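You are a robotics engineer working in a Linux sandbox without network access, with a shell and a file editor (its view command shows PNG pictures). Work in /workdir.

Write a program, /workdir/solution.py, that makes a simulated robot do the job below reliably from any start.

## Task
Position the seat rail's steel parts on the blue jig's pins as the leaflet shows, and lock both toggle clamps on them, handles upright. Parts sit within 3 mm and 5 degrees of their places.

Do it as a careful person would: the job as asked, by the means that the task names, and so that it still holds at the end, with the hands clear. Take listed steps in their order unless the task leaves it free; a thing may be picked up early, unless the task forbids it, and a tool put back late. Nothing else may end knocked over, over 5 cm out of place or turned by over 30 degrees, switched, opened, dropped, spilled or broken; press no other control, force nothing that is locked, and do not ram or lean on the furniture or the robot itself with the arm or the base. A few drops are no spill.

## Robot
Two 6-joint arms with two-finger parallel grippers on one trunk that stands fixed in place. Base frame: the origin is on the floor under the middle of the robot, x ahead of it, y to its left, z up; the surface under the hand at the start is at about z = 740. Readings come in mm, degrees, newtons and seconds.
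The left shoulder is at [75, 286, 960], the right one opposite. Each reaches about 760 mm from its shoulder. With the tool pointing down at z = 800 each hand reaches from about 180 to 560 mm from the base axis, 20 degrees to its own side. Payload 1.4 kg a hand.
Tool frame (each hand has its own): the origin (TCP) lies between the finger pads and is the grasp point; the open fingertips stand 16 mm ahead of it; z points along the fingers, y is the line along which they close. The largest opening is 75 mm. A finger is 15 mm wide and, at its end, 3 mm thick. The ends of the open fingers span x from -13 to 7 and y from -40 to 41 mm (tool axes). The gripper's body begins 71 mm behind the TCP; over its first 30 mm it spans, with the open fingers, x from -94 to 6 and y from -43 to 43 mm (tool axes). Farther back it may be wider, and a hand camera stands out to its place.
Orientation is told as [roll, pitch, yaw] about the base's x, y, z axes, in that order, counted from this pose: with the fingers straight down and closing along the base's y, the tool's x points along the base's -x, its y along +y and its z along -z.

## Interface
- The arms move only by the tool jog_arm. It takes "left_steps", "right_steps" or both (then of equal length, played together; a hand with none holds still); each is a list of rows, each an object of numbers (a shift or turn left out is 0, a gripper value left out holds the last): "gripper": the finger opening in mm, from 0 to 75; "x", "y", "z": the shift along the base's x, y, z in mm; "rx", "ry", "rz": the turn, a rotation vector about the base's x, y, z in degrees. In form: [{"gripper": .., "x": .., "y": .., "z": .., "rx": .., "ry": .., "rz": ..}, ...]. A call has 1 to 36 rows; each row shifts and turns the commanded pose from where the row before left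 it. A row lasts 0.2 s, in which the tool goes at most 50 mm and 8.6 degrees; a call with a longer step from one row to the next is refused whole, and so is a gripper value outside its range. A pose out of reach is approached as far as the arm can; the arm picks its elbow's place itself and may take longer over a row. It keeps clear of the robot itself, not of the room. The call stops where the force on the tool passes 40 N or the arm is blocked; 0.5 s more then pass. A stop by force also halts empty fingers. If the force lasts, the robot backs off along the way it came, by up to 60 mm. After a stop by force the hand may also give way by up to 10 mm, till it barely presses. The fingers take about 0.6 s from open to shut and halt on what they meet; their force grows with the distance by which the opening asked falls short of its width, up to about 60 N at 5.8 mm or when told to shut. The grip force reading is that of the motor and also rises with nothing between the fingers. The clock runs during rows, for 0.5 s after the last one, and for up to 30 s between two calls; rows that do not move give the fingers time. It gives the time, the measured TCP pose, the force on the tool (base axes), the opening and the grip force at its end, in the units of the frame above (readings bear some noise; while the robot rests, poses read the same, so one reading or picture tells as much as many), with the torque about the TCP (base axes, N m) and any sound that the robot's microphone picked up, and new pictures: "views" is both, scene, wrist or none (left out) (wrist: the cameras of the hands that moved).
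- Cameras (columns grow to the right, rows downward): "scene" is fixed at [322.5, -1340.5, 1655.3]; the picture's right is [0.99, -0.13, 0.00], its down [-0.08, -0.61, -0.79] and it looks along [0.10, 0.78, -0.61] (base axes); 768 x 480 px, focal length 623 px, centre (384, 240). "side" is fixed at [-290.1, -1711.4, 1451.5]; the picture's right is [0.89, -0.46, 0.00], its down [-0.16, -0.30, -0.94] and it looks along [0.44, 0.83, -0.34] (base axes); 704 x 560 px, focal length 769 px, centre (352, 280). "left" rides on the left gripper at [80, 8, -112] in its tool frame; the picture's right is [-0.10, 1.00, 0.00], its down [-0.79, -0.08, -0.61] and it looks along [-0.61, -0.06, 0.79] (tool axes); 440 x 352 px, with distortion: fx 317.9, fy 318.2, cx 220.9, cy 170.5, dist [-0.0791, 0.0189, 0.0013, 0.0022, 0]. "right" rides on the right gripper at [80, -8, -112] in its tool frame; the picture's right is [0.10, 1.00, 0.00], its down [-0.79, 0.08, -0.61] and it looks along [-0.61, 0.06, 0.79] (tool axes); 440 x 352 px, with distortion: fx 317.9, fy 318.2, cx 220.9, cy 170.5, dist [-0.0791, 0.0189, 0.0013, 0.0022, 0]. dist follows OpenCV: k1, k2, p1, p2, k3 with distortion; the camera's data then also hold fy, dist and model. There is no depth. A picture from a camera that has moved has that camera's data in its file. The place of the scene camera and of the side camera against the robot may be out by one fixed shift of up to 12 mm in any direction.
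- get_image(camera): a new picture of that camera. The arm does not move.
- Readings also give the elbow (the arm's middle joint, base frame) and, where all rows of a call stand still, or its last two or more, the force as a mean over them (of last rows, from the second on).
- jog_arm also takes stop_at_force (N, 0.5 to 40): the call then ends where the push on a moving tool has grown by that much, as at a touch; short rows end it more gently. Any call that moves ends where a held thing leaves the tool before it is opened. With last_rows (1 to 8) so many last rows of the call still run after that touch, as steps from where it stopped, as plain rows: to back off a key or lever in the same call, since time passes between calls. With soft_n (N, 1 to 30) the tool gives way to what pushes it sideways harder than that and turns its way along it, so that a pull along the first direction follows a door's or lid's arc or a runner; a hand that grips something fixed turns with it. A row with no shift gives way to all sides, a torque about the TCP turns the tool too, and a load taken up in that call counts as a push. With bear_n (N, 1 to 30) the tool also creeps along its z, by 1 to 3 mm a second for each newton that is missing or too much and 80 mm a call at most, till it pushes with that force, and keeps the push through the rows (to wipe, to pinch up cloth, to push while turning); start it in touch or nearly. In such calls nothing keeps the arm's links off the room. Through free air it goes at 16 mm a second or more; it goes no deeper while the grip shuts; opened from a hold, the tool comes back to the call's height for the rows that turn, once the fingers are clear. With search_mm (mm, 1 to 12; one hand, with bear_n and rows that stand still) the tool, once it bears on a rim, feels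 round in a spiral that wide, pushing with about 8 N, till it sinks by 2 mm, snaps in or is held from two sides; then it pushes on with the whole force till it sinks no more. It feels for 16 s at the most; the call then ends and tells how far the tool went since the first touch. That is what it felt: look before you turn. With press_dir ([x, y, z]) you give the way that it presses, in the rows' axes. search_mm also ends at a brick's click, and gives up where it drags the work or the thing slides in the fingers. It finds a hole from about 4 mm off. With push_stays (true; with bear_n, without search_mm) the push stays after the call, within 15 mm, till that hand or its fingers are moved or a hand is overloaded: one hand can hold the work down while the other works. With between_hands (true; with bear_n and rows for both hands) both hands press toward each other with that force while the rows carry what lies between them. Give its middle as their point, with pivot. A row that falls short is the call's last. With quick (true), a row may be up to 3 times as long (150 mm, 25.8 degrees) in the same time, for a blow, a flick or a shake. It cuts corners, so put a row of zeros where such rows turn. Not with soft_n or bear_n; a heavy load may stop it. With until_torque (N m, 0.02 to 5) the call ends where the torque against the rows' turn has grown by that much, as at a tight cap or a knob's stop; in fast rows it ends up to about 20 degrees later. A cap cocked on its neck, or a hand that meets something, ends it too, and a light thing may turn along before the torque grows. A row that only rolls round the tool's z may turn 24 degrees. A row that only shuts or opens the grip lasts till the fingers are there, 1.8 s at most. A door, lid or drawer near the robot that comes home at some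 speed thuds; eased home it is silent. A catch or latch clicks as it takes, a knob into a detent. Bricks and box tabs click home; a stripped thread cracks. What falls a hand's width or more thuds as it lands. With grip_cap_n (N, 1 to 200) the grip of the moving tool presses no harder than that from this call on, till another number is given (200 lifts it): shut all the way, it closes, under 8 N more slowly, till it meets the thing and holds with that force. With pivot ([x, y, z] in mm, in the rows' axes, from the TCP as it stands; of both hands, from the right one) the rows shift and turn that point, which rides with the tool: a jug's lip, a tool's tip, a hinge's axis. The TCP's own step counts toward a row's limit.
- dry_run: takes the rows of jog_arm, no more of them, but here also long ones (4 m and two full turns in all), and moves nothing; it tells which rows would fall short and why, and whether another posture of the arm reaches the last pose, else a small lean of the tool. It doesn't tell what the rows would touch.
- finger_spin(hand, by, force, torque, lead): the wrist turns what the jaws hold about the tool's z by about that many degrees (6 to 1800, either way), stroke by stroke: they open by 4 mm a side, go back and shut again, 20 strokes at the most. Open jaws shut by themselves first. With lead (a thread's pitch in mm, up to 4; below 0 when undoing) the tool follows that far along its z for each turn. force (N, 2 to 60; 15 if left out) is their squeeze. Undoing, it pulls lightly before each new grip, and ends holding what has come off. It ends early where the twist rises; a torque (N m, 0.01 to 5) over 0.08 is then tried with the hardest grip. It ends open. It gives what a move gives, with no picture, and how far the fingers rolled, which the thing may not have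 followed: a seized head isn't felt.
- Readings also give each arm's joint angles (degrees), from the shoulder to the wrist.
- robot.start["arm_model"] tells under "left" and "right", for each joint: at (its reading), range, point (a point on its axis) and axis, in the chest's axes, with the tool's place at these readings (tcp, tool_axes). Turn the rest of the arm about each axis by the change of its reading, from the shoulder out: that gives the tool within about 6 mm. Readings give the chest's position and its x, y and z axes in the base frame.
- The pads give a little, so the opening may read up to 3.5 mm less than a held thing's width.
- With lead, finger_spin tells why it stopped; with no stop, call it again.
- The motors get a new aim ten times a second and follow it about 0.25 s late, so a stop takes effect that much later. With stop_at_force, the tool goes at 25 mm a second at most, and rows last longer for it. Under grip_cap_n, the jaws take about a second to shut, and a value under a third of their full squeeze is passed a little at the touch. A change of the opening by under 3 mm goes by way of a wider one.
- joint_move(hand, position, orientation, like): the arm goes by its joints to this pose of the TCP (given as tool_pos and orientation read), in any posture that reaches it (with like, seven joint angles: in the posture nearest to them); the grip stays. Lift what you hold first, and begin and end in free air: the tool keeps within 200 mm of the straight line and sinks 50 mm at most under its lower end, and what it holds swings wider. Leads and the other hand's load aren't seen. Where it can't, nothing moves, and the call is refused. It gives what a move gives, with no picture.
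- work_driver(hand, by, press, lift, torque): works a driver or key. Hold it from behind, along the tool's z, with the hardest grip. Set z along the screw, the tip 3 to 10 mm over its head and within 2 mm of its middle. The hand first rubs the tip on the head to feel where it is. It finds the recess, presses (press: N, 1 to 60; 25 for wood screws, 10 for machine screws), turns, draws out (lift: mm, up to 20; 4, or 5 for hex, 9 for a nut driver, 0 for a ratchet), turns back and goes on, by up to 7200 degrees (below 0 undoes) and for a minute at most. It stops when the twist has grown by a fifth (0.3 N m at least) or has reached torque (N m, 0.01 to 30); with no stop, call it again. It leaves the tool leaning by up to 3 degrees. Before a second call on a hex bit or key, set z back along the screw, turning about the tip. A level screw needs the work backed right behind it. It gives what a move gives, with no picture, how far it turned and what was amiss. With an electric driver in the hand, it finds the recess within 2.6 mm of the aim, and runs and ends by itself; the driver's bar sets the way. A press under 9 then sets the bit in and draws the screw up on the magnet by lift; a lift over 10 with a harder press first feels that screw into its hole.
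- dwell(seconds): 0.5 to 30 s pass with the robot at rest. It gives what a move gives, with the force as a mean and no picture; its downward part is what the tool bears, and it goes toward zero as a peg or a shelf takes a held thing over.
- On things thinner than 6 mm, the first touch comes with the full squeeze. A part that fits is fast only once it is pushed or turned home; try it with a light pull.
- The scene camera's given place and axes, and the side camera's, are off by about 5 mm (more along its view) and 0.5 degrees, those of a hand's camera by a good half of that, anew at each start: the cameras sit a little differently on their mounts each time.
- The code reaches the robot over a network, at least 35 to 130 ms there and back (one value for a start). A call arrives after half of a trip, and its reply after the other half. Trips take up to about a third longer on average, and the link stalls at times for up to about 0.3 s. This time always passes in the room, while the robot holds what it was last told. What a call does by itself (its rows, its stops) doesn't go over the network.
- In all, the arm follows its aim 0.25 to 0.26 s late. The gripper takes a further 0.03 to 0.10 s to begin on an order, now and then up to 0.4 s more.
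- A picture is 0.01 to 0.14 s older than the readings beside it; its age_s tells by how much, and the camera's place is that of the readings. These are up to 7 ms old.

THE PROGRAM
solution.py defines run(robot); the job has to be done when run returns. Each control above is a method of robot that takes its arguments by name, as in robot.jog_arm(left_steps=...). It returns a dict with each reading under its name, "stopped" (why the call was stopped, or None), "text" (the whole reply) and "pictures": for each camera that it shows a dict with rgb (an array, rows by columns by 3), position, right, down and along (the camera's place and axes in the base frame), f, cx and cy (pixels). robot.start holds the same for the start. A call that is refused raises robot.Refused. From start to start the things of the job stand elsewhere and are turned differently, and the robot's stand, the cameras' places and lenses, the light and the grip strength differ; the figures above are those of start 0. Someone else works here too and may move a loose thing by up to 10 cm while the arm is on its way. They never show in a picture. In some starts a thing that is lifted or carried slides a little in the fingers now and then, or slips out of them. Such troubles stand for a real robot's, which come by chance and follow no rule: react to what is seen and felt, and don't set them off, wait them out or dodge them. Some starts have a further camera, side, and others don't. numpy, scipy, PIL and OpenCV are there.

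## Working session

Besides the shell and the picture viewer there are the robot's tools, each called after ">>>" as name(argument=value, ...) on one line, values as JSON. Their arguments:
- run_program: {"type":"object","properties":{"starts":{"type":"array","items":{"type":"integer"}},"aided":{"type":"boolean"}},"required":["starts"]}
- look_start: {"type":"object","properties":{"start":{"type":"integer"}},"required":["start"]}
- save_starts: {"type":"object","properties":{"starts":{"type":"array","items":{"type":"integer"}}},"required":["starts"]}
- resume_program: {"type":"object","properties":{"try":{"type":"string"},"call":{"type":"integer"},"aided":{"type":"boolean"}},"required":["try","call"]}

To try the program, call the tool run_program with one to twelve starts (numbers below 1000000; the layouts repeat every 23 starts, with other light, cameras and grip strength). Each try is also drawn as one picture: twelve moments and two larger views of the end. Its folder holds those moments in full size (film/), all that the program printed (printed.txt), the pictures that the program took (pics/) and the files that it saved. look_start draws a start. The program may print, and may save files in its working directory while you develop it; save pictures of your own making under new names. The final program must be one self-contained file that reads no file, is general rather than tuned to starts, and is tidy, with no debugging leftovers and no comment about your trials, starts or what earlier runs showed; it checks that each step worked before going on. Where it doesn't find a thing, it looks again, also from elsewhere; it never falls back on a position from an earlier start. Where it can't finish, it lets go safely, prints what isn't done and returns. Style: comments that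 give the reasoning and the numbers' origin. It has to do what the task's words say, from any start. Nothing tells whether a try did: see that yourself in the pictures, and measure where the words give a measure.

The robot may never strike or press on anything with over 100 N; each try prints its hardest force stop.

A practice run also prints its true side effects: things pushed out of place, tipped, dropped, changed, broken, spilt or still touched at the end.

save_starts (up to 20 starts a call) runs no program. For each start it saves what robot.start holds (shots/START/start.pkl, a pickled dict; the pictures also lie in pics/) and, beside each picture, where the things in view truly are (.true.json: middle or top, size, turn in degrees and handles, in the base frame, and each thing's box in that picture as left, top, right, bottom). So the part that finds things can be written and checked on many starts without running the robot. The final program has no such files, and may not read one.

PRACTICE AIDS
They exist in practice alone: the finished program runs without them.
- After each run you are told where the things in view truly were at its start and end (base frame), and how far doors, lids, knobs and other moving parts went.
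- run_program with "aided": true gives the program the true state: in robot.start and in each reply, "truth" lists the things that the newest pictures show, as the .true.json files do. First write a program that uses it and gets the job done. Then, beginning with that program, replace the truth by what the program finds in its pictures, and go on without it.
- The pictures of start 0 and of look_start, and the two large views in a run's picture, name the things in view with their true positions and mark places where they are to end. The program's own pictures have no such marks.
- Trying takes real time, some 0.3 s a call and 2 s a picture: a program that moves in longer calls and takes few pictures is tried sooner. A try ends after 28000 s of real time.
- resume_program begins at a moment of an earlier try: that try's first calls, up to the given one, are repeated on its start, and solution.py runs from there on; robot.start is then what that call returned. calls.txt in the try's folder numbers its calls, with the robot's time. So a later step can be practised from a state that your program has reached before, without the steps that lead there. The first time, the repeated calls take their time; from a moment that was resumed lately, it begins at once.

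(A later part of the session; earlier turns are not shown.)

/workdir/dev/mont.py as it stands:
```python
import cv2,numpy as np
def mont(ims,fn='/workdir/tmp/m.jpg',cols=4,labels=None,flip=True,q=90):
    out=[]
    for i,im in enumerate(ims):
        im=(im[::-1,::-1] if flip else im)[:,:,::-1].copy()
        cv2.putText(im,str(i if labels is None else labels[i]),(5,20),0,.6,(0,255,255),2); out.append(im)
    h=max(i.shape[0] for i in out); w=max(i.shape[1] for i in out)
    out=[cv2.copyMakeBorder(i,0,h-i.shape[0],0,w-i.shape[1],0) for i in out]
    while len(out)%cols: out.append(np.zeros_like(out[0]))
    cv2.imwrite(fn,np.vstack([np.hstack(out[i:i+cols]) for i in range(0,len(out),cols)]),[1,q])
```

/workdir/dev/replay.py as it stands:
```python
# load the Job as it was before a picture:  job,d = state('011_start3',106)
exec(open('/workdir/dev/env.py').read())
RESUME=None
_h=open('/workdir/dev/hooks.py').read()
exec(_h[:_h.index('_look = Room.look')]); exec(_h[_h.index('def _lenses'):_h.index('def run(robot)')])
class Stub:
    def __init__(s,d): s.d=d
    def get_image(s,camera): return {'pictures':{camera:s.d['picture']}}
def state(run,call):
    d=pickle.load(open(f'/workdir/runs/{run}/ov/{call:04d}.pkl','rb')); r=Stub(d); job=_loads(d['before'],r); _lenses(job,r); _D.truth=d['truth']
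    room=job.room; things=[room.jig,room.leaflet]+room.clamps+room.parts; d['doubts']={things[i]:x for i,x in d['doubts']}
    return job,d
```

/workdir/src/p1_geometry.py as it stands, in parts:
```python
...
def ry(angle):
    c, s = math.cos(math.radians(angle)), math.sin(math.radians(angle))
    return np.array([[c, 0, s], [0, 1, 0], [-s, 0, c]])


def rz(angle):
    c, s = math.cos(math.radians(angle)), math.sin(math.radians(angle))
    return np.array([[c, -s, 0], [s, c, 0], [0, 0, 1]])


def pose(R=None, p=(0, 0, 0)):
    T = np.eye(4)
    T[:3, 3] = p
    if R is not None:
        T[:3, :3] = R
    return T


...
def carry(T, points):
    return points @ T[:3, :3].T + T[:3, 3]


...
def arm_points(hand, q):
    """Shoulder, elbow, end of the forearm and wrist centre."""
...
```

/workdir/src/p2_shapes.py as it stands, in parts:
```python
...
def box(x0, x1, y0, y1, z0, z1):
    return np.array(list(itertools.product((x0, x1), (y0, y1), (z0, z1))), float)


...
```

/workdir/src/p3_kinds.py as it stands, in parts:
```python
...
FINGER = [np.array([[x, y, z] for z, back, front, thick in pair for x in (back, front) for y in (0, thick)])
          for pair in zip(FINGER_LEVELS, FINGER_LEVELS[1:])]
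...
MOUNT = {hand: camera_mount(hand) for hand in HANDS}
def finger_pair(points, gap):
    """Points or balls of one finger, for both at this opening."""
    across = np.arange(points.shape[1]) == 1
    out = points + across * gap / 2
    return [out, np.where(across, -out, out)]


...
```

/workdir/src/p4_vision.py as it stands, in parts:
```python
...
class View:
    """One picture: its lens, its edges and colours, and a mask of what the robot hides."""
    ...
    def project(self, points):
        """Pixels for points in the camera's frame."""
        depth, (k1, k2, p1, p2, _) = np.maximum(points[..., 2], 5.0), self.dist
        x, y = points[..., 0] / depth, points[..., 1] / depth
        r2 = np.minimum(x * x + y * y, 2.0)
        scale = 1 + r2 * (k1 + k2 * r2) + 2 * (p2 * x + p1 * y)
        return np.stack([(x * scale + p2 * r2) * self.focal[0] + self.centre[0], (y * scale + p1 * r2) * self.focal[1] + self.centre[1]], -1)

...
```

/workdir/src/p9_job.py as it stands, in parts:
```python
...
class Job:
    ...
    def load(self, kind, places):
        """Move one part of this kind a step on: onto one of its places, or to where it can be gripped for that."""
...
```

```bash
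cd /workdir; cat src/p9*.py; cat dev/hooks.py dev/wraps.py
```

```text
# ------------------------------------------------------------------------------- job

class Job:
    """The steps of the leaflet. One arm works at a time; the other waits drawn in, at its own side."""

    ATTEMPTS = 8

    def __init__(self, robot):
        self.arms = {hand: Arm(robot, hand) for hand in HANDS}
        self.room = Room(robot, self.arms)
        self.belief, self.planner = self.room.belief, Planner(self.room)
        self.cameras = [camera for camera in robot.start["pictures"] if camera not in HANDS]
        self.loaded = {}  # each part that is on the jig, and its place
        self.locked = []
        for arm in self.arms.values():
            arm.on_move = self.belief.moved

    # ---- moving

    def margin(self, hand):
        """Room to keep on the way. An arm is some 30 mm off until the jig has been seen from it."""
        return 18.0 if self.room.jig_views[hand] >= 2 else 45.0

    def travel(self, hand, goal, gap=None):
        """Go to these joint angles round all obstacles."""
        arm, part = self.arms[hand], self.room.held(hand)
        cloud = hand_balls(max(arm.gap, gap or 0))
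        if part:
            cloud = np.vstack([cloud, balls(carry(inv(self.belief.tool(hand)) @ self.room.place(part), part.kind.skin), 0)])
        space = Space(self.room, hand, plan=False)
        path = space.route(goal, cloud, self.margin(hand)) or space.route(goal, cloud, self.margin(hand) / 2)
        if path is None:
            raise Setback(f"the {hand} arm has no clear way")
        arm.glide(path, 0.7 if part else 1.0, gap)
        if np.abs(arm.q - goal).max() > 5:
            raise Setback(f"the {hand} arm didn't get where it was sent")

    def park(self, hand):
        if np.abs(self.arms[hand].q - Space.PARKED).max() > 5:
            self.travel(hand, Space.PARKED, 75)

    def use(self, hand):
        self.park(HANDS[hand == HANDS[0]])

    def miss(self, hand, aim, spots):
        """How far some spots of the tool frame are from where the aim puts them: across, and too high."""
        error = carry(self.belief.tool(hand), spots) - carry(aim, spots)
        return np.linalg.norm(error[:, :2], axis=1).max(), error[:, 2].mean()

    def slide(self, hand, aim):
        """Go straight and slowly, in pieces short enough for the joints' arcs not to matter."""
        start = self.belief.tool(hand)
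        step = untwist(inv(start) @ aim)
        pieces = int(np.linalg.norm(step[:3]) / 28) + 1
        path = [self.belief.joints(hand, start @ twist(step * (k + 1) / pieces)) for k in range(pieces)]
        self.arms[hand].glide([q.clip(JOINT_MIN - 2, JOINT_MAX + 2) for q in path], 0.3)

    def settle(self, hand, aim, spots, tolerance):
        """Nudge the arm until the spots are within a tolerance of their aim."""
        for tries in range(10):
            across, high = self.miss(hand, aim, spots)
            if across < tolerance * (1 + 0.07 * tries) and abs(high) < 2 * tolerance:
                return
            self.arms[hand].nudge(self.belief.joints(hand, aim))
        raise Setback(f"the {hand} arm won't come to rest at its aim")

    def look_at(self, hand, thing, R, distance, doubt=None):
        """Look at a thing from about that far along the tool's axis; from elsewhere if that doesn't show it."""
        thing.fit = None
        for tries in range(3):
            goals = list(itertools.islice(self.planner.viewpoints(hand, thing, R, distance + 30 * tries, self.margin(hand)), 1 + 8 * tries))
            if goals:
                self.travel(hand, goals[-1], 75)
                self.room.look(hand, {thing: doubt})
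                if not thing.known or (thing.fit and thing.fit.share > 0.3):
                    break
        return thing.known and thing.fit is not None

    def across(self, turn=0):
        """The tool's axes for a slanting view across the rail from the robot's side, which shows heights."""
        J = self.room.place(self.room.jig)
        return J[:3, :3] @ rz(turn + 180 * (J[0, 0] < 0)) @ ry(-20) @ DOWN

    # ---- finding

    def survey(self):
        """Look round until every thing is found and each loose part has been seen plainly twice."""
        room = self.room
        for looks in range(40):
            doubtful = [part for part in room.parts if part.known and part.parent is None and part.sightings < 2]
            raw = [hand for hand in HANDS if room.jig_views[hand] < 2]
            if not (room.missing() or doubtful or raw):
                return
            if looks % 10 == 0 and (looks or not room.jig.known):
                for hand in HANDS:
                    self.park(hand)
                room.unseen = np.maximum(room.unseen, 0.05)
                for camera in self.cameras:
                    if room.missing():
                        room.look(camera)
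            near = lambda thing, size: np.exp(-0.5 * np.square((room.CELLS - room.place(thing)[:3, 3]) / size).sum(1))
            if room.jig.known and raw:
                wanted, hands = near(room.jig, 60), raw[:1]
            else:
                wanted = room.unseen * bool(room.missing()) * (near(room.jig, 300) if room.jig.known else 1)
                wanted, hands = wanted + sum(near(part, 20) for part in doubtful) * max(wanted.max(), 0.01), HANDS
            for hand, goal in self.planner.lookouts(wanted, hands, max(map(self.margin, hands)) + 5)[:3]:
                try:
                    self.use(hand)
                    self.travel(hand, goal, 75)
                except Setback:
                    continue
                room.look(hand)
                break
        if room.missing():
            raise Setback("not found: " + ", ".join(thing.kind.name for thing in room.missing()))

    # ---- loading

    def pick(self, part, hand, grip):
        room, belief, arm, kind = self.room, self.belief, self.arms[hand], part.kind
        aim = lambda height=0.0: shift(z=height) @ room.place(part) @ grip.coming
        planned, tips = aim(), FINGERTIP[None]
        self.use(hand)
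        if not self.look_at(hand, part, planned[:3, :3], 90 + kind.body.high[2]) or apart(aim(), planned) > 20:
            raise Setback(f"the {kind.name} isn't where it was")
        if self.planner.stance(Space(room, hand, skip=[part]), room.place(part), grip, True) == math.inf:
            raise Setback(f"the {kind.name} lies otherwise than it seemed")
        rise = self.planner.rise(room.place(part))
        self.travel(hand, belief.joints(hand, aim(rise)), grip.wide)
        room.look(hand)
        if part.fit is None or apart(aim(), planned) > 20:
            raise Setback(f"the {kind.name} isn't where it was")
        self.settle(hand, aim(rise), tips, 2.5)
        self.slide(hand, aim(rise / 2.5))
        self.settle(hand, aim(rise / 2.5), tips, 2.0)
        self.slide(hand, aim(1))
        self.settle(hand, aim(), tips, 1.2)
        # The closing jaws centre the part and square it to the pads; the rest stays as it was.
        slack = untwist(inv(aim()) @ belief.tool(hand)) * (1, 0, 1, 0, 1, 0)
        arm.grip(grip.shut)
        part.grip, in_hand = grip, inv(grip.pose @ twist(slack))
        belief.put(part, in_hand, [1.2, 0.8, 1.2, 2, 2, 2], parent=hand, pivot=shift(*FINGERTIP))
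        arm.load = kind.weight, carry(in_hand, kind.centre)
        self.slide(hand, shift(z=rise) @ belief.tool(hand))
        self.check_hold(part, hand)

    def check_hold(self, part, hand):
        """See how the part sits in the fingers."""
        for doubt in (Room.SLID, 2.5 * Room.SLID):
            self.room.look(hand, {part: doubt})
            if part.fit:
                return
        self.room.lose(part)
        raise Setback(f"the {part.kind.name} isn't in the fingers")

    def put(self, part, hand, place):
        room, belief, arm, kind = self.room, self.belief, self.arms[hand], part.kind
        held = lambda: inv(belief.tool(hand)) @ room.place(part)
        aim = lambda height: shift(z=height) @ self.planner.pose_of(place) @ inv(held())
        holes = lambda: carry(held(), kind.holes)
        rise, hover = self.planner.rise(self.planner.pose_of(place)), place.through + 5
        self.travel(hand, belief.joints(hand, aim(rise)))
        self.check_hold(part, hand)
        self.settle(hand, aim(rise), holes(), 2.0)
        self.slide(hand, aim(hover + 3))
        if place.jig:
            self.check_hold(part, hand)
            self.settle(hand, aim(hover), holes(), 1.0)
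        # Down in short steps: a part that has missed its pin holds the soft arm back.
        for height in [h for h in (hover - 9, hover - 17, *np.arange(hover - 29, 0, -12)) if h > 2] + [-0.5]:
            for _ in range(3):
                arm.nudge(belief.joints(hand, aim(height)), learn=False)
                if self.miss(hand, aim(height), holes())[1] < 2.5:
                    break
            else:
                raise Setback(f"the {kind.name} doesn't go down")
        arm.grip(part.grip.free)
        belief.put(part, place.pose, [0.5, 0.5, 0.3, 0.3, 0.3, 1.5] if place.jig else [2, 2, 0.3, 0.1, 0.1, 2], parent=place.jig)
        self.slide(hand, shift(z=rise) @ belief.tool(hand))

    def seated(self, part, hand, place):
        """Whether a part is seen within 2 mm and 3.5 degrees of a place: the task's limits, less what a fit may be off."""
        for turn in (0, 40, -40):
            if self.look_at(hand, part, self.across(turn), 110, [1.5, 1.5, 3, 3, 3, 4]):
                error = untwist(inv(self.planner.pose_of(place)) @ self.room.place(part))
                if np.linalg.norm(error[:3]) < 2 and np.linalg.norm(error[3:]) < 3.5:
                    # The pins hold it truer than a fit tells; from now on it helps to place the cameras.
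                    self.belief.put(part, place.pose, [0.4, 0.4, 0.2, 0.2, 0.2, 25 / part.kind.body.radius], parent=place.jig)
                    return True
        if part.known and part.fit is None:
            self.room.lose(part)
        return False

    def load(self, kind, places):
        """Move one part of this kind a step on: onto one of its places, or to where it can be gripped for that."""
        room = self.room
        parts = [part for part in room.parts if part.known and part.parent in HANDS]
        if not parts:
            self.survey()
            parts = [part for part in room.parts if part.kind is kind and part not in self.loaded]
        moves = [(*move, part) for part in parts if (move := self.planner.move(part, places))]
        if not moves:
            raise Setback(f"no grip on the {kind.name} is within reach")
        _, hand, grip, place, part = min(moves, key=lambda move: move[0])
        if part.parent != hand:
            self.pick(part, hand, grip)
        self.put(part, hand, place)
        if not place.jig:
            self.look_at(hand, part, self.belief.tool(hand)[:3, :3], 120)
        elif self.seated(part, hand, place):
            self.loaded[part] = min(places, key=lambda other: apart(other.pose, place.pose))
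        else:
            raise Setback(f"the {kind.name} doesn't sit right")

    # ---- clamping

    def lock(self, clamp, axle):
        """Pinch a clamp's handle, swing it up, push it home and see that it stays there."""
        room, belief = self.room, self.belief
        hand, arc = self.planner.swing(clamp, axle)
        arm, aim = self.arms[hand], lambda angle: room.place(room.jig) @ axle @ arc(angle)
        self.use(hand)
        self.look_at(hand, clamp, self.across(), 160)
        now, tips = room.angle(clamp, axle), FINGERTIP[None]
        self.travel(hand, belief.joints(hand, aim(now) @ shift(z=-40)), HANDLE + 14)
        room.look(hand)
        self.settle(hand, aim(now) @ shift(z=-40), tips, 2.5)
        self.slide(hand, aim(now))
        self.settle(hand, aim(now), tips, 1.5)
        arm.grip(HANDLE - 4)
        for angle in np.r_[np.arange(now - 8, 8, -8), np.arange(4, -12, -3)]:
            arm.nudge(belief.joints(hand, aim(angle)), learn=False)
            pinch = carry(inv(room.place(room.jig) @ axle) @ belief.tool(hand), np.array([-3, 0, 6]))
            reached = math.degrees(math.atan2(pinch[1], pinch[2]))
            print(f"{angle:.0f} {reached:.1f} {np.linalg.norm(pinch):.1f}")
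        arm.grip(HANDLE + 14)
        belief.put(clamp, axle, [0.3, 0.3, 0.3, 3, 0.2, 0.2], parent=room.jig)
        self.slide(hand, belief.tool(hand) @ shift(z=-40))
        self.look_at(hand, clamp, self.across(), 160)
        self.locked.append(clamp)

    def back_off(self):
        """After a setback: open an empty hand a little and go straight up, clear of the pins."""
        for hand, arm in self.arms.items():
            if not self.room.held(hand):
                arm.load = None
            low = TABLE_Z + LONG_TIP + 40 - carry(self.belief.tool(hand), FINGERTIP)[2]
            if low > 0:
                self.slide(hand, shift(z=min(low, 70)) @ self.belief.tool(hand))

    def insist(self, step, done):
        for _ in range(self.ATTEMPTS):
            try:
                if done():
                    return
                step()
            except Setback as setback:
                print("Trying again:", setback)
                if "left the tool" in str(setback):
                    for part in filter(None, map(self.room.held, HANDS)):
                        self.room.lose(part)
                self.back_off()
        if not done():
            raise Setback("too many attempts")

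    def run(self):
        self.survey()
        for kind, spots in STEPS:
            places = [Place(pose(rz(turn), (0, y, z)), self.room.jig, tip - z - kind.holes[0, 2]) for y, z, turn, tip in spots]
            free = lambda: [place for place in places if not any(part.kind is kind and np.allclose(place.pose, taken.pose)
                                                                 for part, taken in self.loaded.items())]
            self.insist(lambda: self.load(kind, free()), lambda: not free())
        for clamp, axle in zip(self.room.clamps, CLAMP_AXLES):
            self.insist(lambda: self.lock(clamp, axle), lambda: clamp in self.locked)
        for hand in HANDS:
            self.park(hand)


def run(robot):
    Job(robot).run()


# ======================================================================= DEV HOOKS
import pickle as _pk, time as _tm, os as _os, traceback as _tb, io as _io, sys as _sys
np.set_printoptions(precision=1, suppress=True, linewidth=200)
_NAMES = {'deep rail channel': CHANNEL, 'shallow closing panel': PANEL, 'dark bulkhead': BULKHEAD, 'weld nut': NUT, 'seat bracket': SEAT, 'belt bracket': BELT}
class _D: calls = 0; clock = 0; truth = []; depth = 0; job = None; pics = 0; log = None; t0 = _tm.time(); last = None; force = {}
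def _log(*a):
    if _D.log is None: _D.log = open('dev.txt', 'w')
    print(f"[{_D.calls:4d} {_D.clock:6.0f}s]" + '  ' * _D.depth, *a, file=_D.log, flush=True)
class _Robot:
    def __init__(s, r): s.r = r; s.start = r.start; s.Refused = r.Refused
    def __getattr__(s, n):
        f = getattr(s.r, n)
        def g(**k):
            rep = f(**k); _D.calls += 1; _D.clock = rep.get('clock', _D.clock); _D.last = rep
            if n == 'get_image':
                t = rep.get('truth'); _D.truth = (t.get('things', []) if isinstance(t, dict) else t) or []
            if n != 'get_image' and (rep.get('stopped') or any(w in rep['text'] for w in ('reach', 'short', 'sound', 'heard', 'thud', 'click'))):
                _log('!!', rep.get('stopped'), '|', ' / '.join(l for l in rep['text'].split('\n') if not l.startswith(('left', 'right', 'chest', 'clock')))[:400])
            return rep
        return g
def _desc(a):
    if isinstance(a, Thing): return a.kind.name
    if isinstance(a, Kind): return a.name
    if isinstance(a, str): return a
    if isinstance(a, Place): return f"{'jig' if a.jig else 'table'}{a.pose[:3,3]}@{math.degrees(math.atan2(a.pose[1,0],a.pose[0,0])):.0f}"
    if isinstance(a, Grip): return f"grip(z{(a.pose[:3,2]*10)} y{a.pose[:3,1]} p{a.pose[:3,3]})"
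    if isinstance(a, (int, float)): return f"{a:.1f}"
    return ''
def _wrap(cls, name, after=None):
    f = getattr(cls, name)
    def g(s, *a, **k):
        if not after: _log(name, *filter(None, map(_desc, a)))
        _D.depth += 1; c = _tm.process_time(); n = _D.calls
        try: r = f(s, *a, **k)
        except Setback as e:
            _D.depth -= 1; _log(name, 'SETBACK', e); raise
        _D.depth -= 1
        if after: _log(name, after(s, r, *a, **k), f"({_D.calls-n} calls, cpu {_tm.process_time()-c:.1f})")
        return r
    setattr(cls, name, g)
def _cl(room, c):
    return f" angle {room.angle(c, CLAMP_AXLES[room.clamps.index(c)]):.1f} true {[t['now'] for t in _D.truth if t['name'].endswith('clamp')]}"
def _err(room, part):
    T = room.place(part); c = [t for t in _D.truth if _NAMES.get(t['name']) is part.kind]
    if not c: return ''
    pts = carry(T, np.vstack(part.kind.body.solids)); m = carry(T, part.kind.body.middle)
    t = min(c, key=lambda t: np.linalg.norm(m - t['centre'])); per = 360 / len(part.kind.turns)
    dy = (math.degrees(math.atan2(T[1, 0], T[0, 0])) - (t['yaw'] - 90) + per / 2) % per - per / 2
    return f" e{m - t['centre']} {dy:.0f}d tilt{math.degrees(math.acos(min(1,T[2,2]))):.0f}/{t['tilt']}"
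def _after_look(room, view, camera, doubts={}):
    k = 2 if camera in HANDS else 1
    im = (255 * (view.rgb / 255.) ** 0.7).astype(np.uint8); im[view.mask > 0] = im[view.mask > 0] * 0.8
    im = cv2.resize(im, None, fx=k, fy=k, interpolation=cv2.INTER_CUBIC); out = []
    for th in [room.jig, room.leaflet] + room.clamps + room.parts:
        if not th.known: continue
        T = inv(room.belief.camera(camera)) @ room.place(th); tr = Trace(view, th.kind, T, room.blockers(camera, th))
        if len(tr.points):
            for u in (tr.at(T)[0] + .5) * k - .5: cv2.circle(im, tuple(np.rint(u * 16).astype(int)), 10, (255, 0, 0) if th.fit else (0, 255, 255), -1, cv2.LINE_AA, 4)
        if th.fit and (th.parent in HANDS or th in doubts or th is room.jig or (th in room.parts and th.parent is None and th.sightings < 2 and th.fit.share > .6)):
            out.append(f"{th.kind.name[:5]}{'*' if th.parent in HANDS else ''} q{th.fit.quality:.2f} sh{th.fit.share:.1f} s{th.fit.surprise:.0f}{'D' if th.fit.doubt is not None else ''}" + (_err(room, th) if th in room.parts else _cl(room, th) if th in room.clamps else ''))
        elif th in doubts: out.append(f"{th.kind.name[:5]} NOFIT")
    _os.makedirs('ov', exist_ok=True); cv2.imwrite(f'ov/{_D.calls:04d}.jpg', im[..., ::-1], [1, 88])
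    _save(f'ov/{_D.calls:04d}.pkl', dict(before=_D.before, picture=_D.last['pictures'][camera], camera=camera, truth=_D.truth, doubts=[(([room.jig, room.leaflet] + room.clamps + room.parts).index(t), d) for t, d in doubts.items()]))
    return f"{camera}: " + '; '.join(out) + (f" missing {[t.kind.name[:4] for t in room.missing()]}" if room.missing() else '')
_G = {k: v for k, v in globals().items() if isinstance(v, Kind)}
_CLS = {k: v for k, v in globals().items() if isinstance(v, type) and k[0] != '_'}
class _P(_pk.Pickler):
    def persistent_id(s, o):
        if isinstance(o, Kind): return next(k for k, v in _G.items() if v is o)
        if isinstance(o, _Robot): return 'robot'
        if isinstance(o, type) and _CLS.get(o.__name__) is o: return 'class ' + o.__name__
        if isinstance(o, View) and not hasattr(o, '_keep'): return 'none'
class _U(_pk.Unpickler):
    def persistent_load(s, i): return s.robot if i == 'robot' else None if i == 'none' else _CLS[i[6:]] if i.startswith('class ') else _G[i]
def _dumps(o):
    b = _io.BytesIO(); _P(b).dump(o); return b.getvalue()
def _loads(b, robot):
    u = _U(_io.BytesIO(b)); u.robot = robot; return u.load()
def _save(fn, o): open(fn, 'wb').write(_pk.dumps(o))
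_look = Room.look
def _look2(s, *a, **k):
    _D.before = _dumps(_D.job); return _look(s, *a, **k)
Room.look = _look2
_wrap(Room, 'look', _after_look)
exec(open('/workdir/dev/wraps.py').read())
def _lenses(job, robot):
    job.room.lenses = {h: View(h, _pk.loads(open('/workdir/tmp/lens.pkl', 'rb').read())[h]) for h in HANDS}
    for v in job.room.lenses.values(): v.mask[300:] = 1; v.mask[200:, :110] = 1; v.mask[200:, 330:] = 1
def run(robot):
    robot = _Robot(robot)
    try:
        if RESUME:
            d = _pk.load(open(f'/workdir/runs/{RESUME[0]}/ov/{RESUME[1]:04d}.pkl', 'rb')); _D.calls = RESUME[1] - 1
            job = _loads(d['before'], robot); _lenses(job, robot)
        else: job = Job(robot)
        _D.job = job
        job.run()
    except Exception:
        _log(_tb.format_exc()); print(_tb.format_exc()[-900:])
    print(f"END calls {_D.calls} clock {_D.clock:.0f} cpu {_tm.process_time():.0f} real {_tm.time() - _D.t0:.0f}")
for _n in ('survey', 'pick', 'put', 'back_off', 'look_at', 'lock'): _wrap(Job, _n)
_wrap(Job, 'travel', lambda s, r, hand, goal, gap=None: f"{hand} {s.belief.tool(hand)[:3,3]} q{goal.round()} off{s.arms[hand].q-goal}")
_wrap(Job, 'settle', lambda s, r, hand, aim, spots, tol: f"tol {tol} miss {np.array(s.miss(hand,aim,spots))} sag{s.arms[hand].sag}")
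_wrap(Job, 'slide', lambda s, r, hand, aim: f"miss {untwist(inv(aim)@s.belief.tool(hand))} F{np.array(_D.last[hand+'_wrist_force'])}")
_wrap(Arm, 'nudge', lambda s, r, goal, learn=True: f"off {s.q-goal} dp {forward(s.hand,s.q)[:3,3]-forward(s.hand,goal)[:3,3]} F{np.array(_D.last[s.hand+'_wrist_force'])}")
_wrap(Arm, 'grip', lambda s, r, gap: f"{gap} -> {s.gap} {_D.last[s.hand+'_gripper_force']}N")
_wrap(Planner, 'move', lambda s, r, part, places: f"{part.kind.name} {s.room.place(part)[:3,3]} -> " + (' '.join(map(_desc, r)) if r else 'None'))
_wrap(Job, 'seated', lambda s, r, part, hand, place: f"{r} {part.kind.name}")
```

```bash
cd /workdir; cat solution.py | tail -60; ls runs/013_start21 runs/013_start21/pics; cat runs/013_start21/printed.txt | tail -20; cat tmp/h.py; cat tmp/plan.py tmp/why.py; cat dev/env.py
```

```text
            if not self.room.held(hand):
                arm.load = None
            low = TABLE_Z + LONG_TIP + 40 - carry(self.belief.tool(hand), FINGERTIP)[2]
            if low > 0:
                self.slide(hand, shift(z=min(low, 70)) @ self.belief.tool(hand))

    def insist(self, step, done):
        for _ in range(self.ATTEMPTS):
            try:
                if done():
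                    return
                step()
            except Setback as setback:
                print("Trying again:", setback)
                if "left the tool" in str(setback):
                    for part in filter(None, map(self.room.held, HANDS)):
                        self.room.lose(part)
                self.back_off()
        if not done():
            raise Setback("too many attempts")

    def run(self):
        self.survey()
        for kind, spots in STEPS:
            places = [Place(pose(rz(turn), (0, y, z)), self.room.jig, tip - z - kind.holes[0, 2]) for y, z, turn, tip in spots]
            free = lambda: [place for place in places if not any(part.kind is kind and np.allclose(place.pose, taken.pose)
                                                                 for part, taken in self.loaded.items())]
            self.insist(lambda: self.load(kind, free()), lambda: not free())
        for clamp, axle in zip(self.room.clamps, CLAMP_AXLES):
            self.insist(lambda: self.lock(clamp, axle), lambda: clamp in self.locked)
        for hand in HANDS:
            self.park(hand)


def run(robot):
    Job(robot).run()

import pickle
def run(robot):
    job = Job(robot); room, b = job.room, job.belief
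    for h in HANDS: job.park(h)
    for c in job.cameras: room.look(c)
    for h in HANDS:
        for _ in range(3):
            w = np.exp(-0.5 * np.square((room.CELLS - room.place(room.jig)[:3, 3]) / 60).sum(1))
            hand, goal = job.planner.lookouts(w, [h], 50)[0]; job.use(h); job.travel(h, goal, 75); room.look(h)
    for h in HANDS: job.park(h)
    out = []
    # left camera looks level toward -y
    for Rl in (rz(-75) @ ry(-50) @ DOWN,):
        Tl = pose(Rl, (330, 120, 1130)); ql = b.joints('left', Tl); print(ql); job.travel('left', ql, 75)
        C = b.camera('left'); mid = carry(C, np.array([0, -25, 370]))
        for yaw, pitch, gap in ((0, 0, 75), (90, 0, 75), (135, 0, 20), (-45, 0, 20), (0, 45, 20), (90, 45, 20), (90, 75, 20)):
            R = rz(yaw) @ ry(-pitch) @ DOWN
            q = b.joints('right', pose(R, mid - R @ (0, 0, -100))); print(q)
            if leeway(q) < 0: continue
            try: job.travel('right', q, gap)
            except Setback as e: print(e); continue
            out.append(dict(pic=robot.get_image(camera='left')['pictures']['left'], T=inv(b.camera('left')) @ b.tool('right'), C=inv(b.camera('left')), q=job.arms['right'].q, gap=gap))
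    pickle.dump(out, open('hand.pkl', 'wb'))
runs/013_start21:
calls.txt
film
film.png
hand.pkl
pics
printed.txt
solution.py

runs/013_start21/pics:
000_left.json
000_left.png
000_right.json
000_right.png
000_scene.json
000_scene.png
000_side.json
000_side.png
004_scene.json
004_scene.png
005_side.json
005_side.png
008_right.json
008_right.png
011_right.json
011_right.png
014_right.json
014_right.png
019_left.json
019_left.png
022_left.json
022_left.png
024_left.json
024_left.png
031_left.json
031_left.png
034_left.json
034_left.png
036_left.json
036_left.png
039_left.json
039_left.png
041_left.json
041_left.png
[ 18.02766003  -3.88876791  82.74741472  71.09537226  49.84425573
 -46.47808588]
[28.23912632 34.64480359 56.44407361 88.525835   87.67816391 25.76694197]
[ 37.00477726  30.71857536  62.46729048  86.4185825   87.78207637
 -55.46874792]
[ 38.37779731  21.99978713  75.28636386  82.25481911  87.86556911
 -99.09446815]
[25.19638579 27.14856938 68.11250912 84.29727986 87.70632507 67.56716964]
[ 32.53899112  10.27284557  91.28723968  37.78272469 110.4661054
  22.32730925]
[ 29.96316937  14.61757548  83.90979605  54.19627573  49.82929612
 -53.19312886]
[ 24.67708977   4.52116739 105.73085436  10.84201393  26.45007971
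 -31.12719809]
exec(open('/workdir/dev/env.py').read())
D=pickle.load(open('/workdir/runs/013_start21/hand.pkl','rb')); ims=[]
for d in [D[i] for i in (0,1,2,3,4,5)]:
    v=View('left',d['pic']); k=2.4; im=cv2.resize((255*(v.rgb/255.)**0.55).astype(np.uint8),None,fx=k,fy=k,interpolation=cv2.INTER_CUBIC)
    cl=hand_balls(d['gap']); P=np.vstack([carry(d['T'],cl[:,:3]),carry(d['C'],link_balls('right',d['q'])[12:,:3])]); r=np.r_[cl[:,3],link_balls('right',d['q'])[12:,3]]
    m=np.zeros(im.shape[:2],np.uint8)
    for u,rad in zip((v.project(P)+.5)*k,r*v.focal[0]*k/P[:,2]): cv2.circle(m,tuple(np.rint(u).astype(int)),int(max(rad,1)),1,-1)
    m=cv2.morphologyEx(m,cv2.MORPH_CLOSE,np.ones((25,25),np.uint8))
    cv2.drawContours(im,cv2.findContours(m,cv2.RETR_EXTERNAL,cv2.CHAIN_APPROX_NONE)[0],-1,(255,0,0),1)
    ims.append(im[40:620,270:790])
cv2.imwrite('/workdir/tmp/ov.png',np.vstack([np.hstack(ims[:3]),np.hstack(ims[3:])])[...,::-1])
exec(open('/workdir/dev/replay.py').read())
LEAF=pickle.load(open('/workdir/tmp/leaf.pkl','rb'))
class R:
    def __init__(s,d): s.start=d
    def get_image(s,camera): return {'pictures':{camera:s.start['pictures'][camera]}}
def world(s):
    j=Job(R(pickle.load(open(f'/workdir/shots/{s}/start.pkl','rb')))); room=j.room; b=j.belief; s%=23
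    b.put(room.jig,lying(*LAY[s]['jig']),[1]*6); b.put(room.leaflet,LEAF[s],[1]*6)
    for c,a in zip(room.clamps,CLAMP_AXLES): b.put(c,a@pose(rx(-88)),[1]*6,parent=room.jig)
    for k,T in truths(s): b.put(next(p for p in room.parts if p.kind is k and not p.known),T,[1]*6)
    for c in j.cameras:
        pic=j.room.robot.start['pictures'][c]; b.add_camera(c,pic); v=View(c,pic); room.mask_robot(v)
        cells=carry(inv(b.camera(c)),room.CELLS); room.rule_out(v,v.colours(v.project(cells[v.shows(cells)])))
    room.jig_views=dict.fromkeys(HANDS,5)
    return j
def gd(g):
    return f"p{-math.degrees(math.asin(g.pose[2,0])):.0f}"+('s' if g.coming is not g.pose else '')+('w' if abs(g.width)>49 else '')
if __name__=='__main__' and len(sys.argv)>1:
  for s in map(int,sys.argv[1:]):
    j=world(s); room=j.room; out=[]; t=time.time(); loaded=[]
    for kind,spots in STEPS:
        places=[Place(pose(rz(turn),(0,y,z)),room.jig,0) for y,z,turn,tip in spots]
        for it in range(6):
            if not places: break
            moves=[(*m,p) for p in room.parts if p.kind is kind and p not in loaded and (m:=j.planner.move(p,places))]
            if not moves:
                for p,pl in zip([p for p in room.parts if p.kind is kind and p not in loaded],places):
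                    out.append(f"**{kind.name[:4]}{room.place(p)[:2,3].round()}**"); j.belief.put(p,pl.pose,[1]*6,parent=room.jig); loaded.append(p)
                break
            c,h,g,pl,p=min(moves,key=lambda m:m[0]); j.belief.put(p,pl.pose,[1]*6,parent=pl.jig)
            out.append(f"{kind.name[:2]}{h[0].upper()}{c:.0f}{gd(g)}{'' if pl.jig else '>'}")
            if pl.jig: loaded.append(p); places.remove(min(places,key=lambda o:apart(o.pose,pl.pose)))
    for c,a in zip(room.clamps,CLAMP_AXLES):
        try: h,arc=j.planner.swing(c,a); out.append(h[0].upper()); j.belief.put(c,a,[1]*6,parent=room.jig)
        except Setback: out.append('**clamp**')
    print(s,f'{time.time()-t:.0f}s',*out,flush=True)
import sys; A=sys.argv[1:]; sys.argv=sys.argv[:1]
exec(open('/workdir/tmp/plan.py').read())
ims=[]
for a in A:
    s,x,y=map(int,a.split(',')); j=world(s); room=j.room
    p=min(room.parts,key=lambda p:np.linalg.norm(room.place(p)[:2,3]-(x,y))); here=room.place(p)
    names=['arm','table']+[t.kind.name[:5] for t in [room.jig,room.leaflet]+room.clamps+room.parts if t is not p]+['foot','foot','shelf']
    res=[]
    for h in HANDS:
        sp=Space(room,h,skip=[p])
        for g in GRIPS[p.kind]:
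            Ts=[shift(z=z)@here@g.coming for z in (0,35)]; qs=[j.belief.joints(h,T) for T in Ts]; lw=min(map(leeway,qs))
            if lw<1: res.append((lw-100,h[0]+gd(g)+f' lw{lw:.0f}')); continue
            cl=hand_balls(g.wide); best=(99,'')
            for q in qs:
                links=link_balls(h,q); pts=np.vstack([carry(j.belief.tool(h,q),cl[:,:3]),links[12:,:3]]); r=np.r_[cl[:,3],links[12:,3]]
                gs=list(sp.gaps(q,cl)[:2])+[(b.distance(carry(i,pts))-r).min() for b,i,_ in sp.solids]
                best=min(best,(min(gs),names[int(np.argmin(gs))]))
            res.append((best[0],h[0]+gd(g)+f' {best[1]}{best[0]:.0f}'))
    res.sort(reverse=True); print(s,p.kind.name,sum(r[0]>1 for r in res),[r[1] for r in res[:6]],'spots',len(list(itertools.islice(j.planner.free_spots(p),600))))
    im=np.full((450,780,3),255,np.uint8); uv=lambda P:np.rint(np.c_[390-P[:,1]/2,430-P[:,0]/2]).astype(np.int32)
    for u in uv(room.CELLS[room.table.ravel()]): cv2.rectangle(im,tuple(u-4),tuple(u+4),(200,255,200),-1)
    for b,T in room.solids()+[(SHELF,np.eye(4))]:
        for V in b.solids: cv2.polylines(im,[cv2.convexHull(uv(carry(T,V)))],True,(0,0,255) if np.allclose(T,here) else (0,0,0))
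    cv2.putText(im,str(s),(5,20),0,.7,(255,0,0),2); ims.append(cv2.resize(im,(520,300),interpolation=cv2.INTER_AREA))
while len(ims)%3: ims.append(ims[0]*0)
cv2.imwrite('/workdir/tmp/ov.png',np.vstack([np.hstack(ims[i:i+3]) for i in range(0,len(ims),3)]))
import sys,pickle,glob,time,os,json; sys.path.insert(0,'/workdir/dev')
for f in sorted(glob.glob('/workdir/src/p*.py')): exec(compile(open(f).read(),f,'exec'))
from mont import mont
np.set_printoptions(precision=2,suppress=True,linewidth=170)
def draw(view,items,k=2,gamma=0.7,crop=None,mask=False):
    im=(255*(view.rgb/255.)**gamma).astype(np.uint8)
    if mask: im[view.mask>0]//=2
    im=cv2.resize(im,None,fx=k,fy=k,interpolation=cv2.INTER_CUBIC); allp=[]
    for kind,T,*rest in items:
        tr=Trace(view,kind,T,rest[0] if rest else ())
        if not len(tr.points): continue
        uv=(tr.at(T)[0]+.5)*k-.5; allp.append(uv)
        for u in uv: cv2.circle(im,tuple(np.rint(u*16).astype(int)),10,rest[1] if len(rest)>1 else (255,0,0),-1,cv2.LINE_AA,4)
    if crop and allp:
        c=(allp[0].min(0)+allp[0].max(0))/2; x=int(np.clip(c[0]-crop/2,0,im.shape[1]-crop)); y=int(np.clip(c[1]-crop/2,0,im.shape[0]-crop)); im=im[y:y+crop,x:x+crop]
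    return im
KIND={'deep rail channel':CHANNEL,'shallow closing panel':PANEL,'dark bulkhead':BULKHEAD,'weld nut':NUT,'seat bracket':SEAT,'belt bracket':BELT}
LAY=pickle.load(open('/workdir/tmp/layouts.pkl','rb')); LAY[20]['jig']=(588,22,45)
K2={'channel':CHANNEL,'panel':PANEL,'bulkhead':BULKHEAD,'nut':NUT,'seat':SEAT,'belt':BELT}
def truths(s):
    out=[]
    for n,x,y,yaw in LAY[s%23]['parts']:
        if n in K2: k=K2[n]; out.append((k,lying(x,y,yaw-90)@shift(0,-k.body.middle[1],0)))
    return out
def calviews(s):
    for e in pickle.load(open(f'/workdir/tmp/cal{s}.pkl','rb')):
        v=View(e['hand'],e['pic']); v.mask=e['mask']; v.cam=e['cam']; v.e=e; v.s=s; yield v
```

View /workdir/start0/pics/000_scene.png

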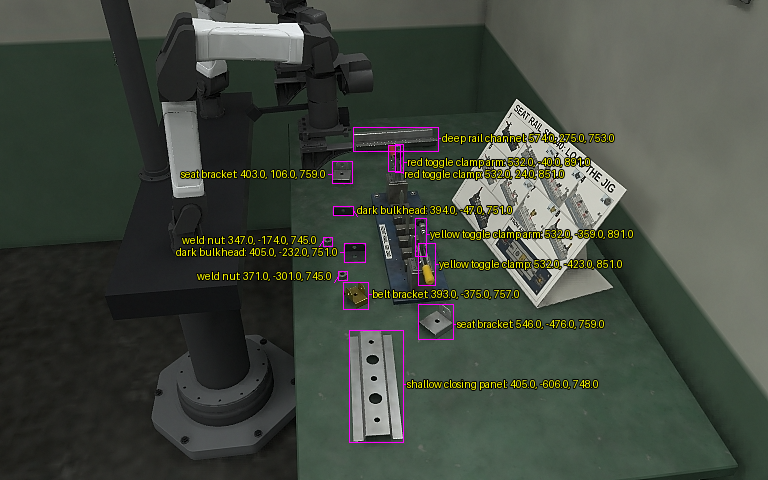

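```bash
cd /workdir; sed -i 's/for d in \[D\[i\] for i in (0,1,2,3,4,5)\]:/for d in D+D[:6-len(D)]:/' tmp/h.py; OMP_NUM_THREADS=1 python3 tmp/h.py && echo ok
```

```text
ok
```

View /workdir/tmp/ov.png

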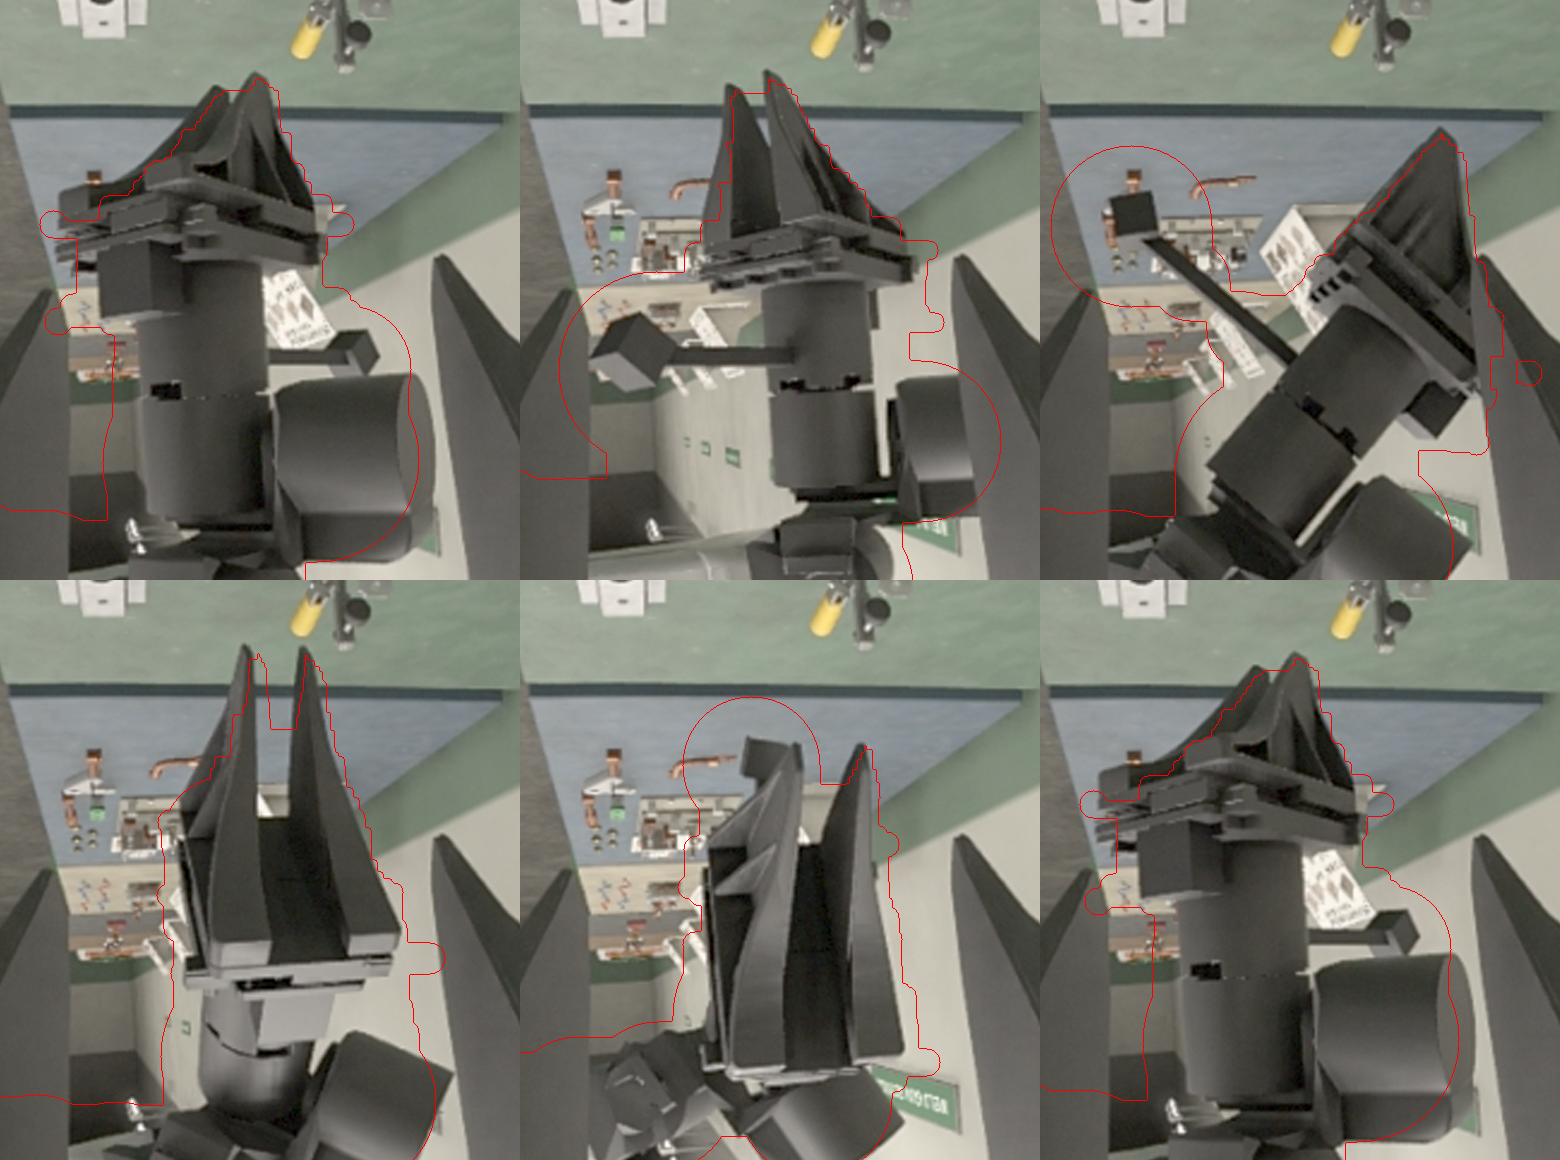

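```bash
cd /workdir; cat > tmp/h.py <<'E'
exec(open('/workdir/dev/env.py').read())
D=pickle.load(open('/workdir/runs/013_start21/hand.pkl','rb')); ims=[]
def cyl(c,r,z0,z1): a=np.arange(16)*np.pi/8; return np.vstack([np.c_[c[0]+r*np.cos(a),c[1]+r*np.sin(a),np.full(16,z)] for z in (z0,z1)])
for d in D+D[:6-len(D)]:
    v=View('left',d['pic']); k=2.4; im=cv2.resize((255*(v.rgb/255.)**0.55).astype(np.uint8),None,fx=k,fy=k,interpolation=cv2.INTER_CUBIC)
    S=[carry(d['T'],V) for V in [box(-94,6,-43,43,-84,-62),box(-94,-70,-18,18,-112,-84),cyl((-44,0),29,-84,-198),carry(MOUNT['right'],box(-10,10,-10,10,-22,-2)),box(-15,80,-10,-2,-126,-118)]+[W for V in FINGER for W in finger_pair(V,d['gap'])]]
    q=d['q']; w=arm_points('right',q)[3]; F=pose(rz(q[0])@ry(q[1]+q[2]+q[3]),w)@pose(ry(-90))
    S.append(carry(d['C']@F,cyl((0,0),30,33,88)))
    for V in S: cv2.polylines(im,[cv2.convexHull(np.rint((v.project(V)+.5)*k).astype(np.int32))],True,(255,0,0),1)
    ims.append(im[40:620,270:790])
cv2.imwrite('/workdir/tmp/ov.png',np.vstack([np.hstack(ims[:3]),np.hstack(ims[3:])])[...,::-1])
E
OMP_NUM_THREADS=1 python3 tmp/h.py && echo ok
```

```text
ok
```

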